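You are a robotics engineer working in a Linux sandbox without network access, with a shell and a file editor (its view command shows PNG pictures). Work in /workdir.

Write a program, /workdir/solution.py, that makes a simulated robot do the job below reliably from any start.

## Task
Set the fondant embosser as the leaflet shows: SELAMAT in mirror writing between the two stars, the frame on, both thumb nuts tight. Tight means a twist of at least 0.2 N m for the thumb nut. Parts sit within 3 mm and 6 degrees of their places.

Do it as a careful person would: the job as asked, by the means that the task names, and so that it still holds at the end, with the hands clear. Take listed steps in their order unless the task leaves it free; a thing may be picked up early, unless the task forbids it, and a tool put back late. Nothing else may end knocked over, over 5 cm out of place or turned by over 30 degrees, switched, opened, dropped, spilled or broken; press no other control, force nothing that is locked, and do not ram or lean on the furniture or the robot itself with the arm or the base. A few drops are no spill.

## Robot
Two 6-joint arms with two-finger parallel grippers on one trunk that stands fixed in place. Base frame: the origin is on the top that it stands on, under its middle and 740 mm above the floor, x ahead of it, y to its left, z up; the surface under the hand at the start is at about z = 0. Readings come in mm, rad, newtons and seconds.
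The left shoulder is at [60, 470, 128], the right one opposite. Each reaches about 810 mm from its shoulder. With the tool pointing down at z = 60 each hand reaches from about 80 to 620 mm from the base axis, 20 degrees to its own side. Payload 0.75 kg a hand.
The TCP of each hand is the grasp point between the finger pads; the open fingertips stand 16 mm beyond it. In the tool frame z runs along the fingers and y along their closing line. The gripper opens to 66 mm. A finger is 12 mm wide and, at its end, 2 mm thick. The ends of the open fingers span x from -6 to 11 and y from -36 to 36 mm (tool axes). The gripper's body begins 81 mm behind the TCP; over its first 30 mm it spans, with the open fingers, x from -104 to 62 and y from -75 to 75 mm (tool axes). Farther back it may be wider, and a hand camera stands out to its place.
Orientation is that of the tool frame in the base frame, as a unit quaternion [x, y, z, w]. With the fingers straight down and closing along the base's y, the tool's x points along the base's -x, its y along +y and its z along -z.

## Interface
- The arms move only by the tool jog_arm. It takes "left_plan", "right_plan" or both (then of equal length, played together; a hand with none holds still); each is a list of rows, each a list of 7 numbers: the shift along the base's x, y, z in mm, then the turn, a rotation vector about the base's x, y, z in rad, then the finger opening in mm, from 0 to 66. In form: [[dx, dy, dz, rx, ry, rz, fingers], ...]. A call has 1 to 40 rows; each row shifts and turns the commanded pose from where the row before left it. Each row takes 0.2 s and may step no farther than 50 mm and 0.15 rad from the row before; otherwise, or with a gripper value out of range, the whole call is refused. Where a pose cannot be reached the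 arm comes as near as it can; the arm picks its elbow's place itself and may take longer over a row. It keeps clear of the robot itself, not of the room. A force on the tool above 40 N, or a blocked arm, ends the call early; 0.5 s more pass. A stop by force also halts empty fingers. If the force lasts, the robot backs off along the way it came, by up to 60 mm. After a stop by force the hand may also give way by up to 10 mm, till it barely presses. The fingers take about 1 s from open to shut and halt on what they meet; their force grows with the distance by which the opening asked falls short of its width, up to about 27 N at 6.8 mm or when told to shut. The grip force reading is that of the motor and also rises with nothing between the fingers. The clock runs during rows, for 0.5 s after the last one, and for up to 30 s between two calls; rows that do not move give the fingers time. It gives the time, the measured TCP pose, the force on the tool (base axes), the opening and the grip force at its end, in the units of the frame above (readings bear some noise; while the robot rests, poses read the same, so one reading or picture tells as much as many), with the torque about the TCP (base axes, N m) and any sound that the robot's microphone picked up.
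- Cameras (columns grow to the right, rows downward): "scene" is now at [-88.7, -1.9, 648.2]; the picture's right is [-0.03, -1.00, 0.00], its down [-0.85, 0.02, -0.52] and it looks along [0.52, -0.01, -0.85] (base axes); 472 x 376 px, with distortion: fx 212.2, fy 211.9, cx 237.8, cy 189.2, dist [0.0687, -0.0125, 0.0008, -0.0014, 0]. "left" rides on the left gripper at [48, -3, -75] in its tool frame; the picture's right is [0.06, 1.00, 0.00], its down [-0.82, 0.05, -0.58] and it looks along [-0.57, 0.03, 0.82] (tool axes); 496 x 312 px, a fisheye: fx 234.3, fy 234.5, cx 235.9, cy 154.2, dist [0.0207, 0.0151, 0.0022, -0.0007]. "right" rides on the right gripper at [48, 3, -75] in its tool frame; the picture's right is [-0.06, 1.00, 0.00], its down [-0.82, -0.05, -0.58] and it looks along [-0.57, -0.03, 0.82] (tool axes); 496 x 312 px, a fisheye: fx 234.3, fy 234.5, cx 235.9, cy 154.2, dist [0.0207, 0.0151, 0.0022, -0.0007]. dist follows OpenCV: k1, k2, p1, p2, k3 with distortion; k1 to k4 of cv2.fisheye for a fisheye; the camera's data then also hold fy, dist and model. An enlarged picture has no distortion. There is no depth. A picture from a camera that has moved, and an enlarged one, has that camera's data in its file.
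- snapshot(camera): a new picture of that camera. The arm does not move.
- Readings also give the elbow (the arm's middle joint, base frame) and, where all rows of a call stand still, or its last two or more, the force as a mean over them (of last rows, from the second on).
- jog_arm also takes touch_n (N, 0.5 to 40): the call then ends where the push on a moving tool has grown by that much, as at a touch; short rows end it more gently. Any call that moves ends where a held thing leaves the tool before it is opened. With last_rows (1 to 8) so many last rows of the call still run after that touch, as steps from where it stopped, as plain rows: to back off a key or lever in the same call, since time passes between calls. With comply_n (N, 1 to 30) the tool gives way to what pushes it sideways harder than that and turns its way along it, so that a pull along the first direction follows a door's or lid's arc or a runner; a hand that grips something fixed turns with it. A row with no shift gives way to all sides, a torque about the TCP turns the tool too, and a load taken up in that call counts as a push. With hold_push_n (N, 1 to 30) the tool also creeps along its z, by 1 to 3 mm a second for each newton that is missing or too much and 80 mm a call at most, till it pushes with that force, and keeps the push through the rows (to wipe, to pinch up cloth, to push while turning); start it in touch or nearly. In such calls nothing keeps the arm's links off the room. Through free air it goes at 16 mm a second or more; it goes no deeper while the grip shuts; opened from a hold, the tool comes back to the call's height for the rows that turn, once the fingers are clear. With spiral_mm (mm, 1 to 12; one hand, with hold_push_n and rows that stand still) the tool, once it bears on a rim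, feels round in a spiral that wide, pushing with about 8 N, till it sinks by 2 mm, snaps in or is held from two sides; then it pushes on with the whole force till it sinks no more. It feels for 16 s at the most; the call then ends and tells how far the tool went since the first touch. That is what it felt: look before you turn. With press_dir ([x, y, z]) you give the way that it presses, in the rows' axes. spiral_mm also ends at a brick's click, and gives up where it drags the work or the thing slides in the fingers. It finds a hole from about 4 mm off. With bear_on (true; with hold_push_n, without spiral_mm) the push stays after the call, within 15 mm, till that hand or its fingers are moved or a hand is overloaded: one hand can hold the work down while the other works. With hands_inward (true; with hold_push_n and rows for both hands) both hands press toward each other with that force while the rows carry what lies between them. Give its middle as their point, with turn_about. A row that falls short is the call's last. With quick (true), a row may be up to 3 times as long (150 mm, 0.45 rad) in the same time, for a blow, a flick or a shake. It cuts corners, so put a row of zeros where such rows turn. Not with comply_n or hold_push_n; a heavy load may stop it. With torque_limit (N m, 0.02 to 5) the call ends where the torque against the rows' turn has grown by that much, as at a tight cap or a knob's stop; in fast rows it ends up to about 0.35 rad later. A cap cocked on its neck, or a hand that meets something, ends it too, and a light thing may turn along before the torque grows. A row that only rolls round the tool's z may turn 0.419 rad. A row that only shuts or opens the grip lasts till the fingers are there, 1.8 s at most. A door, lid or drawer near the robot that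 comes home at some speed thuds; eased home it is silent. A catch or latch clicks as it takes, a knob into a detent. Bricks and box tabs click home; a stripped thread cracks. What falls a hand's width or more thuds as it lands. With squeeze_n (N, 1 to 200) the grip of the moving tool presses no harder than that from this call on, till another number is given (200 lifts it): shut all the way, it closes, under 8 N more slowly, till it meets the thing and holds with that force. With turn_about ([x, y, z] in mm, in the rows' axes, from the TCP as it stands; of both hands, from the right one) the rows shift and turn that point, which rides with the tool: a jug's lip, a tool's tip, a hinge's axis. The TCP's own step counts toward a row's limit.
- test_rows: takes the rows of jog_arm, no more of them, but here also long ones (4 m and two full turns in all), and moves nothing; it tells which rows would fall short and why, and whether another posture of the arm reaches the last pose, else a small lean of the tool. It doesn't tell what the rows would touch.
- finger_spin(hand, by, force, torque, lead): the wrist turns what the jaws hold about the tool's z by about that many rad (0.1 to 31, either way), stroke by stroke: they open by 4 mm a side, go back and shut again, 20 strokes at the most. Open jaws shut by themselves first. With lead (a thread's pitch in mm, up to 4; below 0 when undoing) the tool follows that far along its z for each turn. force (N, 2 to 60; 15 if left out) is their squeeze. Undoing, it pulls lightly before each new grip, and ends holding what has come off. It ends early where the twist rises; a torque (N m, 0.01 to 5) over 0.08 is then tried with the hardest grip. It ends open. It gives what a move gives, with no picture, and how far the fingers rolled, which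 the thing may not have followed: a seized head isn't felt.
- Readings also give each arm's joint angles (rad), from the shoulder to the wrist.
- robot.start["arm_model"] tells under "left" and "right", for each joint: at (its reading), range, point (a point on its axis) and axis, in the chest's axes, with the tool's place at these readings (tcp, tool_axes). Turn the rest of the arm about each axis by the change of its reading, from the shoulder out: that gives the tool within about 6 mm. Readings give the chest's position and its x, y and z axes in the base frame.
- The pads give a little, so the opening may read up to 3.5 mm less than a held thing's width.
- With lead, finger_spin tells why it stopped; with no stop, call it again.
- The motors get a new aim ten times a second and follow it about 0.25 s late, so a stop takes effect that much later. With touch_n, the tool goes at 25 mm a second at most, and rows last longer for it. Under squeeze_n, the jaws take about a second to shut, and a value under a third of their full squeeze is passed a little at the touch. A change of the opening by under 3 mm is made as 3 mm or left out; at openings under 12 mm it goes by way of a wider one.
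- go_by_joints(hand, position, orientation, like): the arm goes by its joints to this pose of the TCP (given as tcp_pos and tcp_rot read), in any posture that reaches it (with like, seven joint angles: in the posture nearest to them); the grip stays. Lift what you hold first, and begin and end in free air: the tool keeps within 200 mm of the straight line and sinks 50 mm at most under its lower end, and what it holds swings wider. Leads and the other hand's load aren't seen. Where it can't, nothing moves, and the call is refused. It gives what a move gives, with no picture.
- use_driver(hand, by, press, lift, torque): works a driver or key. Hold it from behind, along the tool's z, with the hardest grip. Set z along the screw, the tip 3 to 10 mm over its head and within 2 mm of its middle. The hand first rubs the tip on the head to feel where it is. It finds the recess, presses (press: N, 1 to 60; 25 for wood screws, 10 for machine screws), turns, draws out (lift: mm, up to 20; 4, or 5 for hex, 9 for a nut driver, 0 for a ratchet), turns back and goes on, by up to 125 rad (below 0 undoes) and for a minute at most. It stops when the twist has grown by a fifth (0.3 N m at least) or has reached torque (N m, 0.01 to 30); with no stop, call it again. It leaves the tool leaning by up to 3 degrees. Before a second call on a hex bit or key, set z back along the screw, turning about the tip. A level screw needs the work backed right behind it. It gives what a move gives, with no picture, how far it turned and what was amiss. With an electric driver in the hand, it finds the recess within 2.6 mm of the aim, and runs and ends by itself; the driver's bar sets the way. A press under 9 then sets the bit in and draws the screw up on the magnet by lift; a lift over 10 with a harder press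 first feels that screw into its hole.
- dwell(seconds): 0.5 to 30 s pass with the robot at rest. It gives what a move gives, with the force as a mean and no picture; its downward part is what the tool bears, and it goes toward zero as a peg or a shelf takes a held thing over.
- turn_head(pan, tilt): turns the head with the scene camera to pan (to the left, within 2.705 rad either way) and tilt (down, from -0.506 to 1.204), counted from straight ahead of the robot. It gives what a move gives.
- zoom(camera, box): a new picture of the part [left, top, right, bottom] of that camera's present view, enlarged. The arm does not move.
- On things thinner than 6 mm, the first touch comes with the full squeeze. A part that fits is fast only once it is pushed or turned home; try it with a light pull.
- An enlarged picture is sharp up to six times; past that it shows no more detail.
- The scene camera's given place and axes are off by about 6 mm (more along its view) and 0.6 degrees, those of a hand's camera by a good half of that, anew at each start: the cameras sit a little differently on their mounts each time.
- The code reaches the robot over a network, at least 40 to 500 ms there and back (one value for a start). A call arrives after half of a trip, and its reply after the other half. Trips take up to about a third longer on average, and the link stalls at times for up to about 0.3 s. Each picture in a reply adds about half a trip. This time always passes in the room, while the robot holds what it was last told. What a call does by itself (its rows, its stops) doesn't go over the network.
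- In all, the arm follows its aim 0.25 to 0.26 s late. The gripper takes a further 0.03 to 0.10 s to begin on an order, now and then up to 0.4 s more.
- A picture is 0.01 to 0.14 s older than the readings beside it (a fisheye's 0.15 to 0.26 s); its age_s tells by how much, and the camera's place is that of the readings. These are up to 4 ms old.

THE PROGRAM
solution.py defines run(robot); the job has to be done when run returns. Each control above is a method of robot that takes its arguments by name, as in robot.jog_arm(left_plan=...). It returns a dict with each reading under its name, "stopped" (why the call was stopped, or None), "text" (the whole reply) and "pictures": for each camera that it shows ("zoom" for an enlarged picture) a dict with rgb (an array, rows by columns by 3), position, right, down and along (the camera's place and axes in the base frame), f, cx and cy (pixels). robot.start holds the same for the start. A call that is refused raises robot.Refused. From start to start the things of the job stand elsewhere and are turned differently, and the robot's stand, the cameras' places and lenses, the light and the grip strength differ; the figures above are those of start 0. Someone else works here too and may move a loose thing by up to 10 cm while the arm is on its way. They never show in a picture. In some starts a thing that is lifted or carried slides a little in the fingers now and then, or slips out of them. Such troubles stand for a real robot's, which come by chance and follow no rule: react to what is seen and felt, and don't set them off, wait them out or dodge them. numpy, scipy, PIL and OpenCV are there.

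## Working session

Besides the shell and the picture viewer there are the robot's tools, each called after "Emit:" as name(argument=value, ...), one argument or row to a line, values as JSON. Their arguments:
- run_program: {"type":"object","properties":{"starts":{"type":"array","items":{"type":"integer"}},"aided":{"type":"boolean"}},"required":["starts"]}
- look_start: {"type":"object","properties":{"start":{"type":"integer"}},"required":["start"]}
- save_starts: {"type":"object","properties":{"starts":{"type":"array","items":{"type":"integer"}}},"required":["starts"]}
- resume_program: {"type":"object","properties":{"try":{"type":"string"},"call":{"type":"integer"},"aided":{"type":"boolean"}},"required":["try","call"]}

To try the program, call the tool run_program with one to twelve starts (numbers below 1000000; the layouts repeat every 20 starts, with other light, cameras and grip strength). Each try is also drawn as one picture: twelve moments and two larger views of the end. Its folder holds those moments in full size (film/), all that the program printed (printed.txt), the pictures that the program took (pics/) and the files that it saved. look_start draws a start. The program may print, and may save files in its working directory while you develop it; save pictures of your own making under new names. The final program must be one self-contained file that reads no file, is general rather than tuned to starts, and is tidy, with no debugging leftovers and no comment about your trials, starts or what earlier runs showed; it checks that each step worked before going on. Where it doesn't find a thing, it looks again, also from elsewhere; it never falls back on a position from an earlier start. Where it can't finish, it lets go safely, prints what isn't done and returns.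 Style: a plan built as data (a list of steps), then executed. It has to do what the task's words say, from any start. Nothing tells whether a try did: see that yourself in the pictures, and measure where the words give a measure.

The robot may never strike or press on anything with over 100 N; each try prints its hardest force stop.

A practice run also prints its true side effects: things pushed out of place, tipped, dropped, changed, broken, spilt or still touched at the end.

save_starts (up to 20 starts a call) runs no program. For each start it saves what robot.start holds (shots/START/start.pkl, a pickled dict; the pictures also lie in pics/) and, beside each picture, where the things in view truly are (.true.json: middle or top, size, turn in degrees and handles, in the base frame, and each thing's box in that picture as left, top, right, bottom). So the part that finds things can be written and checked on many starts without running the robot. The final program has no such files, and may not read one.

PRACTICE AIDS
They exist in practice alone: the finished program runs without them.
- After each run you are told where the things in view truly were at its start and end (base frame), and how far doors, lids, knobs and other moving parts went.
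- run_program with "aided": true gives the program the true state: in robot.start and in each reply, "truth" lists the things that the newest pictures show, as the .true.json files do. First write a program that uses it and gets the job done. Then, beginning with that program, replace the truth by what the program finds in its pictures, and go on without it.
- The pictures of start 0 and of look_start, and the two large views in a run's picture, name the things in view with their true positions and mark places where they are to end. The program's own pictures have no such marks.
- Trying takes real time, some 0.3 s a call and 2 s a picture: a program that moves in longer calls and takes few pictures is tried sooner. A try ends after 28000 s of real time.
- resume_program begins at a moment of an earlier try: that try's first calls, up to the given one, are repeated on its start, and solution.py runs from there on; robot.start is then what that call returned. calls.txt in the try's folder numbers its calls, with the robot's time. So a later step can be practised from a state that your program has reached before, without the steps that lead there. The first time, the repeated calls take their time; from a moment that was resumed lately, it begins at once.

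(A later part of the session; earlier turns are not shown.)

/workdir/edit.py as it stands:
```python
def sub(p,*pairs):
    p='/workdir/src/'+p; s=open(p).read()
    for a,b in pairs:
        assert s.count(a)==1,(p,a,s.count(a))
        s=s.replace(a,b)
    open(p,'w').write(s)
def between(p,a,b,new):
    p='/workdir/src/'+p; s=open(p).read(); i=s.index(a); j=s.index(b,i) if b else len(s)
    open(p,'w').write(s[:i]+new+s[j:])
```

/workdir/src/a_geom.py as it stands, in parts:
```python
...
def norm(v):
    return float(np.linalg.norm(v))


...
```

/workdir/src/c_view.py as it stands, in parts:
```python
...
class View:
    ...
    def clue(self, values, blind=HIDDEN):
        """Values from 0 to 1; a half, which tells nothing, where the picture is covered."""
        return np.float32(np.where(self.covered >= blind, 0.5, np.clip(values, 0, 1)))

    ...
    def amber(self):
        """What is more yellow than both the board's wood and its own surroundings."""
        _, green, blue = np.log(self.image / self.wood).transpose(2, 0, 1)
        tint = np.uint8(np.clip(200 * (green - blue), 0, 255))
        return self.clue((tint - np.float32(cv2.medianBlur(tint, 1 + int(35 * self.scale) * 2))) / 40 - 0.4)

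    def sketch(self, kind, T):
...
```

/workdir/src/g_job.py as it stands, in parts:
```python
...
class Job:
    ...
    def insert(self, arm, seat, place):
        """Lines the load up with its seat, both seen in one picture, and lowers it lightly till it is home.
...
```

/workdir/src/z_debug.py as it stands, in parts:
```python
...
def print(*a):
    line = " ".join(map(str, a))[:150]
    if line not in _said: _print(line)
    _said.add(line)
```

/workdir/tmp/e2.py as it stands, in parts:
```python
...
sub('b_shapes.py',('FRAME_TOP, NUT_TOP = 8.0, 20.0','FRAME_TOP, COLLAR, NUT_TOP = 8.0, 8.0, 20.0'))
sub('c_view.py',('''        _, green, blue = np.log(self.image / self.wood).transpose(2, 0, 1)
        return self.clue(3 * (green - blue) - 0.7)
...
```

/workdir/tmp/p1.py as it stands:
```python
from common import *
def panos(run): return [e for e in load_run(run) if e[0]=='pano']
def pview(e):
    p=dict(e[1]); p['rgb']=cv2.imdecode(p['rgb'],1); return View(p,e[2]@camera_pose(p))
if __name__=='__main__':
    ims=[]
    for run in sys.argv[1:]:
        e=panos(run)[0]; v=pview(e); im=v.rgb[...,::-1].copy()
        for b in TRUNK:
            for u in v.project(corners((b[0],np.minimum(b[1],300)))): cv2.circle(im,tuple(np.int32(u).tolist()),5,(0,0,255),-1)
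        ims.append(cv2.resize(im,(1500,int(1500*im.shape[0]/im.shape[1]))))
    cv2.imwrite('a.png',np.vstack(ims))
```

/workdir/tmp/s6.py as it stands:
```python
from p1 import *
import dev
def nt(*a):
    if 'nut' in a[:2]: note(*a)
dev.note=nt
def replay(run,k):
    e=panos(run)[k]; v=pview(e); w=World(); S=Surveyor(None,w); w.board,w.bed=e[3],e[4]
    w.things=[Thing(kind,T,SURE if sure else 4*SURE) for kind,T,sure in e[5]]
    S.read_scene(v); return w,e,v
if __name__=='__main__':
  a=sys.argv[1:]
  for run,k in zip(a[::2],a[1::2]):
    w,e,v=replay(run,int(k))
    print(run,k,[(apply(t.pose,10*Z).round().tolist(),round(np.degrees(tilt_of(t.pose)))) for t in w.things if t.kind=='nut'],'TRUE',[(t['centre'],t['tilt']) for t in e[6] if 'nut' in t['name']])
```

View /workdir/tmp/a.png

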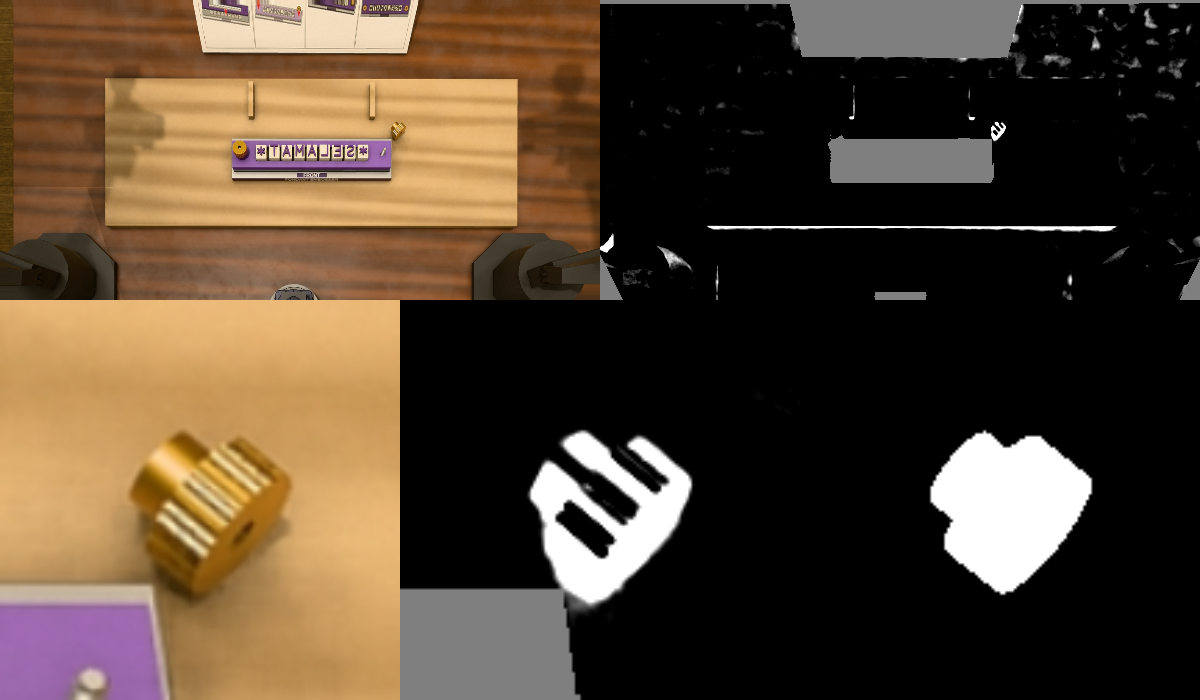

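```bash
cd /workdir && cat > tmp/e3.py <<'E'
import sys; sys.path.insert(0,'/workdir')
from edit import *
sub('c_view.py',('''        """What is more yellow than both the board's wood and its own surroundings."""''','''        """What is more yellow than both the board's wood and its own surroundings; glints on it are filled in."""'''),
('''        return self.clue((tint - np.float32(cv2.medianBlur(tint, 1 + int(35 * self.scale) * 2))) / 40 - 0.4)
''','''        glint, around = (1 + 2 * round(radius * self.scale) for radius in (3.5, 35))
        tint = cv2.morphologyEx(tint, cv2.MORPH_CLOSE, cv2.getStructuringElement(cv2.MORPH_ELLIPSE, (glint, glint)))
        return self.clue((tint - np.float32(cv2.medianBlur(tint, around))) / 40 - 0.4)
'''))
E
python3 tmp/e3.py; cd tmp; python3 s6.py 040_start36 5 040_start36 7 > o1.txt & python3 s6.py 040_start39 4 040_start21 1  >o2.txt; wait; cat o1.txt o2.txt | grep -v peak
cd ..; f=runs/040_start36/notes.txt; grep -n "STEP\|TROUBLE\|^leg\|found\|peak\|  see . .*0\.[0-5][0-9]* \[" $f | sed -n '24,135p' | cut -c1-150
```

```text
  found nut 1.42 ('nut', 0, 1.42, 0)
  found nut 1.28 ('nut', 0, 1.27, 0) ('nut', 180, 1.34, 0) ('nut', 9, 1.22, 0)
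  found nut 0.44 ('nut', 1, 0.31, 0) ('nut', 90, 0.32, 0) ('nut', 118, 0.56, 0)
040_start36 5 [([425.0, -357.0, 24.0], 0), ([234.0, 43.0, 24.0], 180)] TRUE [([233.0, 38.0, 24.0], 180), ([425.0, -360.0, 24.0], 0)]
  seat nut True 0.78 [  -0.03    0.39   -0.27   -0.16    0.15 -150.17]
  found nut 1.3 ('nut', 0, 1.22, 0) ('nut', 180, 1.36, 0) ('nut', 89, 1.33, 0)
  found nut 0.38 ('nut', 1, 0.31, 0) ('nut', 89, 0.33, 0) ('nut', 119, 0.5, 0)
040_start36 7 [([306.0, 58.0, 50.0], 0), ([402.0, -297.0, 24.0], 180)] TRUE [([403.0, -301.0, 24.0], 180), ([305.0, 52.0, 49.0], 0)]
  found nut 1.39 ('nut', 0, 1.39, 0)
  found nut 1.24 ('nut', 0, 0.99, 0) ('nut', 90, 1.3, 0) ('nut', 90, 1.31, 0)
  found nut 0.73 ('nut', 0, 0.73, 0) ('nut', 90, 0.78, 0) ('nut', 92, 0.8, 0)
  found nut 0.66 ('nut', 0, 0.55, 0) ('nut', 90, 0.64, 0) ('nut', 132, 0.78, 0)
040_start39 4 [([454.0, -295.0, 24.0], 0), ([371.0, -193.0, 27.0], 90)] TRUE [([362.0, -205.0, 27.0], 90), ([444.0, -307.0, 24.0], 0)]
  found nut 1.4 ('nut', 0, 1.4, 0)
  found nut 1.42 ('nut', 0, 1.42, 0)
  found nut 0.67 ('nut', 0, 0.5, 0) ('nut', 91, 0.73, 0) ('nut', 132, 0.76, 0)
  found nut 0.72 ('nut', 1, 0.72, 0) ('nut', 90, 0.7, 0) ('nut', 91, 0.71, 0)
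  found nut 0.48 ('nut', 0, 0.48, 0) ('nut', 90, 0.46, 0) ('nut', 132, 0.59, 0)
040_start21 1 [([424.0, -319.0, 24.0], 0), ([425.0, -254.0, 24.0], 0)] TRUE [([425.0, -245.0, 24.0], 0), ([425.0, -310.0, 24.0], 0)]
29:  found S 1.56 ('S', 1, 1.56, 16)
30:  peak ? 0.63 [[182. 136.  26.]]
31:  found * 1.61 ('*', 0, 1.61, 32)
32:  peak ? 0.59 [[468. 122.  26.]]
33:  found A 1.3 ('A', 1, 1.3, 17) ('?', 179, 0.97, 0) ('A', 11, 1.27, 18)
34:  peak ? 0.46 [[ 292. -456.   26.]]
35:  found ? 1.55 ('?', 0, 1.55, 34) ('?', 90, 1.05, 0) ('?', 2, 1.57, 33)
36:  peak ? 0.39 [[150. 488.  26.]]
37:  found ? 0.61 ('?', 2, 0.45, 1) ('?', 180, 0.57, 0) ('?', 142, 0.73, 0)
38:  peak ? 0.34 [[72. 92. 26.]]
39:  found ? 0.59 ('?', 1, 0.44, 0) ('?', 180, 0.65, 0) ('?', 133, 0.69, 0)
40:STEP calibrate left 22 8.6
46:STEP calibrate right 32 67.4
52:STEP seat the * in pocket 1 43 99.4
53:leg * left True [179.62 134.55  14.45] tilt 0.06 [305.79  17.96  26.  ] lean 0.0 26
77:STEP seat the T in pocket 2 71 148.2
78:leg T right True [ 210.35 -150.19   14.16] tilt 0.97 [305.88  -6.57  26.  ] lean 0.0 26
98:STEP seat the A in pocket 3 91 184.5
99:leg A right True [ 201.44 -206.17   14.08] tilt 0.25 [305.62 -31.4   26.  ] lean 0.0 26
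119:STEP seat the M in pocket 4 116 234.4
120:leg M right True [ 344.53 -291.72   14.23] tilt 1.62 [305.4  -55.74  26.  ] lean 0.0 26
140:STEP seat the A in pocket 5 141 274.3
141:leg ? right False [ 288.55 -438.06   37.1 ] tilt 0.47 [220.   0.  14.] lean 0.0 26
142:  see ? 145 0.37 [ 4.87  0.46  0.25  3.31  1.46 -0.06]
143:TROUBLE the part is not where it was 
144:STEP free_hands both hands 145 299.9
145:STEP survey the parts 146 306.6
153:  peak nut 0.56 [[ 426. -358.   26.]]
154:  found nut 1.35 ('nut', 0, 1.35, 0)
155:  peak nut 0.58 [[ 426. -292.   26.]]
156:  found nut 1.38 ('nut', 0, 1.38, 0)
157:  peak nut 0.43 [[148. 590.  26.]]
158:  found nut 1.03 ('nut', 1, 1.03, 0) ('nut', 90, 0.99, 0) ('nut', 15, 1.08, 0)
159:  peak nut 0.42 [[180. 588.  26.]]
160:  found nut 0.77 ('nut', 0, 0.77, 0) ('nut', 90, 0.82, 0) ('nut', 60, 0.83, 0)
161:  peak ? 0.85 [[ 306. -458.   26.]]
162:  found * 1.78 ('*', 1, 1.78, 30)
163:  peak ? 0.79 [[ 192. -338.   26.]]
164:  found L 1.83 ('L', 1, 1.83, 17)
165:  peak ? 0.76 [[468. 212.  26.]]
166:  found E 1.56 ('E', 0, 1.56, 14)
167:  peak ? 0.68 [[354. 160.  26.]]
168:  found S 1.6 ('S', 1, 1.6, 18)
169:  peak ? 0.61 [[466. 122.  26.]]
170:  found A 1.36 ('A', 1, 1.36, 19)
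171:  peak ? 0.45 [[ 292. -450.   26.]]
172:  found ? 1.57 ('?', 0, 1.57, 33) ('?', 90, 1.06, 0) ('?', 4, 1.57, 33)
173:  peak ? 0.38 [[ 320. -466.   26.]]
174:  found ? 1.62 ('?', 0, 1.62, 35) ('?', 90, 1.0, 3) ('?', 3, 1.62, 32)
175:  peak ? 0.35 [[152. 488.  26.]]
176:  found ? 0.77 ('?', 1, 0.41, 2) ('?', 180, 0.62, 0) ('?', 146, 0.89, 0)
177:STEP seat the A in pocket 5 165 306.6
178:leg ? right False [ 274.64 -421.61   60.22] tilt 0.47 [220.   0.  14.] lean 0.0 26
179:  see ? 167 0.36 [10.85 -6.73  2.69  2.16  1.76 -2.47]
180:  peak ? 0.48 [[ 350. -374.   26.]]
181:  found ? 0.55 ('?', 0, 0.41, 2) ('?', 90, 0.61, 0) ('?', 72, 0.61, 0)
182:  peak ? 0.47 [[ 344. -426.   26.]]
183:  found ? 0.49 ('?', 0, 0.38, 1) ('?', 180, 0.55, 0) ('?', 169, 0.58, 0)
184:  peak ? 0.41 [[ 348. -390.   26.]]
185:  found ? 0.54 ('?', 0, 0.43, 2) ('?', 90, 0.6, 0) ('?', 86, 0.62, 0)
186:  peak ? 0.41 [[ 218. -156.   26.]]
187:  found ? 0.73 ('?', 0, 0.55, 1) ('?', 180, 0.79, 0) ('?', 168, 0.76, 0)
188:  peak ? 0.37 [[ 374. -160.   26.]]
189:  found ? 0.45 ('?', 0, 0.32, 0) ('?', 180, 0.51, 0) ('?', 148, 0.56, 0)
190:  peak ? 0.3 [[ 496. -158.   26.]]
191:  found ? 0.89 ('?', 0, 0.89, 2) ('?', 91, 0.7, 0) ('?', 32, 0.9, 0)
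192:  peak ? 0.23 [[ 494. -174.   26.]]
193:  found ? 0.84 ('?', 0, 0.84, 2) ('?', 89, 0.68, 0) ('?', 40, 0.9, 0)
194:  peak ? 0.19 [[ 382. -146.   26.]]
195:  found ? 0.44 ('?', 0, 0.32, 2) ('?', 180, 0.5, 0) ('?', 62, 0.47, 1)
196:  peak ? 0.64 [[466. 230.  26.]]
197:  found ? 0.77 ('?', 1, 0.45, 0) ('?', 90, 0.83, 5) ('?', 57, 0.88, 2)
198:  peak ? 0.25 [[ 220. -132.   26.]]
199:  found ? 0.31 ('?', 0, 0.19, 1) ('?', 180, 0.35, 0) ('?', 165, 0.43, 0)
200:  peak ? 0.25 [[474. 244.  26.]]
201:  found ? 0.76 ('?', 0, 0.47, 0) ('?', 90, 0.82, 1) ('?', 57, 0.83, 4)
202:  peak ? 0.25 [[458. 216.  26.]]
203:  found ? 0.74 ('?', 0, 0.74, 0) ('?', 90, 0.72, 1) ('?', 57, 0.85, 0)
204:  peak ? 0.81 [[464. 136.  26.]]
205:  found ? 0.68 ('?', 1, 0.68, 4) ('?', 90, 0.59, 5) ('?', 36, 0.67, 4)
206:  peak ? 0.53 [[448. 134.  26.]]
207:  found ? 0.55 ('?', 1, 0.4, 0) ('?', 180, 0.61, 0) ('?', 35, 0.67, 4)
208:  peak ? 0.49 [[ 376. -164.   26.]]
209:  found ? 0.77 ('?', 0, 0.71, 1) ('?', 180, 0.79, 0) ('?', 126, 0.89, 0)
210:  peak ? 0.47 [[ 374. -148.   26.]]
211:  found ? 0.73 ('?', 0, 0.7, 1) ('?', 90, 0.76, 1) ('?', 114, 0.85, 1)
212:  peak ? 0.77 [[464. 116.  26.]]
213:  found A 1.78 ('A', 3, 1.78, 25)
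214:  peak ? 0.58 [[458. 206.  26.]]
215:  found E 1.67 ('E', 1, 1.67, 9)
216:  peak ? 0.51 [[538. 144.  26.]]
217:  found ? 1.06 ('?', 0, 0.93, 6) ('?', 90, 1.12, 0) ('?', 61, 1.17, 1)
218:  peak ? 0.45 [[522. 148.  26.]]
219:  found ? 1.03 ('?', 0, 0.96, 4) ('?', 89, 1.09, 0) ('?', 48, 1.13, 0)
220:STEP seat the A in pocket 5 181 447.7
221:leg A left False [463.1  118.55  14.63] tilt 2.64 [220.   0.  14.] lean 0.0 26
231:STEP seat the A in pocket 5 197 492.1
232:leg A right True [220.56  -0.79  13.49] tilt 0.45 [305.57 -80.51  26.  ] lean 0.0 26
252:STEP seat the L in pocket 6 217 526.9
253:leg L right True [ 191.96 -338.53   14.53] tilt 1.43 [ 305.51 -104.69   26.  ] lean 0.0 26
273:STEP seat the E in pocket 7 241 573.2
274:leg ? right False [ 288.8  -438.07   36.75] tilt 0.21 [220.   0.  14.] lean 0.0 26
275:  see ? 244 0.56 [10.84 -5.02  4.74 -2.47  1.89 -1.72]
276:TROUBLE the part is not where it was 
277:STEP free_hands both hands 244 595.6
278:STEP survey the parts 245 600.2
288:  peak nut 0.56 [[ 426. -358.   26.]]
289:  found nut 1.35 ('nut', 0, 1.35, 0)
290:  peak nut 0.58 [[ 426. -292.   26.]]
291:  found nut 1.38 ('nut', 0, 1.38, 0)
292:  peak nut 0.43 [[148. 590.  26.]]
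293:  found nut 1.01 ('nut', 0, 1.01, 0) ('nut', 90, 1.07, 0) ('nut', 26, 1.1, 0)
```

```bash
cd /workdir; for s in 39 35 47; do f=runs/040_start$s/notes.txt; echo == $s; grep -B3 "TROUBLE\|handview" $f | grep -v "^--" | cut -c1-150 | head -12; done; cd tmp; python3 - <<'E'
from p1 import *
for r in ('040_start39','040_start35','040_start47'):
    P=panos(r)
    for a,b in zip(P,P[1:4]):
        print(r,[(t['name'][:9],t['centre'],u['centre']) for t,u in zip(a[6],b[6]) if t['name']==u['name'] and norm(np.subtract(t['centre'],u['centre']))>8 and u['centre'][2]<30])
E
```

```text
== 39
STEP seat the M in pocket 4 120 270.4
leg M right True [ 354.45 -233.51   14.35] tilt 1.52 [316.33   2.31  26.  ] lean 0.0 26
  see M 124 0.34 [-2.26 -3.37  1.77  3.35 -2.6   0.82]
TROUBLE the part is not where it was 
STEP seat the A in pocket 5 164 357.3
leg A left True [495.7  198.58   0.05] tilt 1.2 [315.22 -22.89  26.  ] lean 0.0 26
  see A 169 0.48 [ 4.35 -4.06 -0.02 -1.17  0.57 -0.34]
TROUBLE the part is not where it was 
  settle 0 0.39 [-0.4   0.12 -0.76  0.22 -0.11  0.09]
  width 25.1
STOPPED 376 jog_arm stopped in row 8 (right hand): the held thing left the tool; the commanded pose is now the measured one
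TROUBLE the right arm stopped: stopped in row 8 (right hand): the held thing left the tool; the commanded pose is now the measured one 
== 35
  bed 92 0.81 [ 0.07 -0.19 -0.5   0.03  0.04  0.01]
  OFF [-0.3  -0.61  0.16 -0.53 -0.17 -0.07] 0.31
  see T 94 0.57 [ 3.24 -0.09  2.2   0.03  1.75  1.02]
TROUBLE the part is not where it was 
STEP seat the S in pocket 8 286 539.7
leg S right True [219.62   0.52  14.15] tilt 0.18 [ 305.85 -113.16   26.  ] lean 0.0 26
  see S 289 0.17 [-0.67 -0.16  0.07 -0.05  0.45 -0.07]
TROUBLE the part is not where it was 
== 47
STEP seat the T in pocket 2 81 198.5
leg T right True [ 167.36 -278.49    9.08] tilt 29.82 [309.24  33.38  26.  ] lean 0.0 26
  see T 85 0.48 [-5.67  8.83  1.14 -4.97  3.86  5.52]
TROUBLE the part is not where it was 
040_start39 [('letter m ', [345.0, -245.0, 26.0], [297.0, -319.0, 26.0])]
040_start39 []
040_start39 []
040_start35 []
040_start35 [('letter s ', [321.0, 214.0, 26.0], [234.0, -85.0, 26.0])]
040_start35 []
040_start47 [('letter t ', [157.0, -271.0, 19.0], [86.0, -298.0, 12.0])]
040_start47 []
040_start47 []
```

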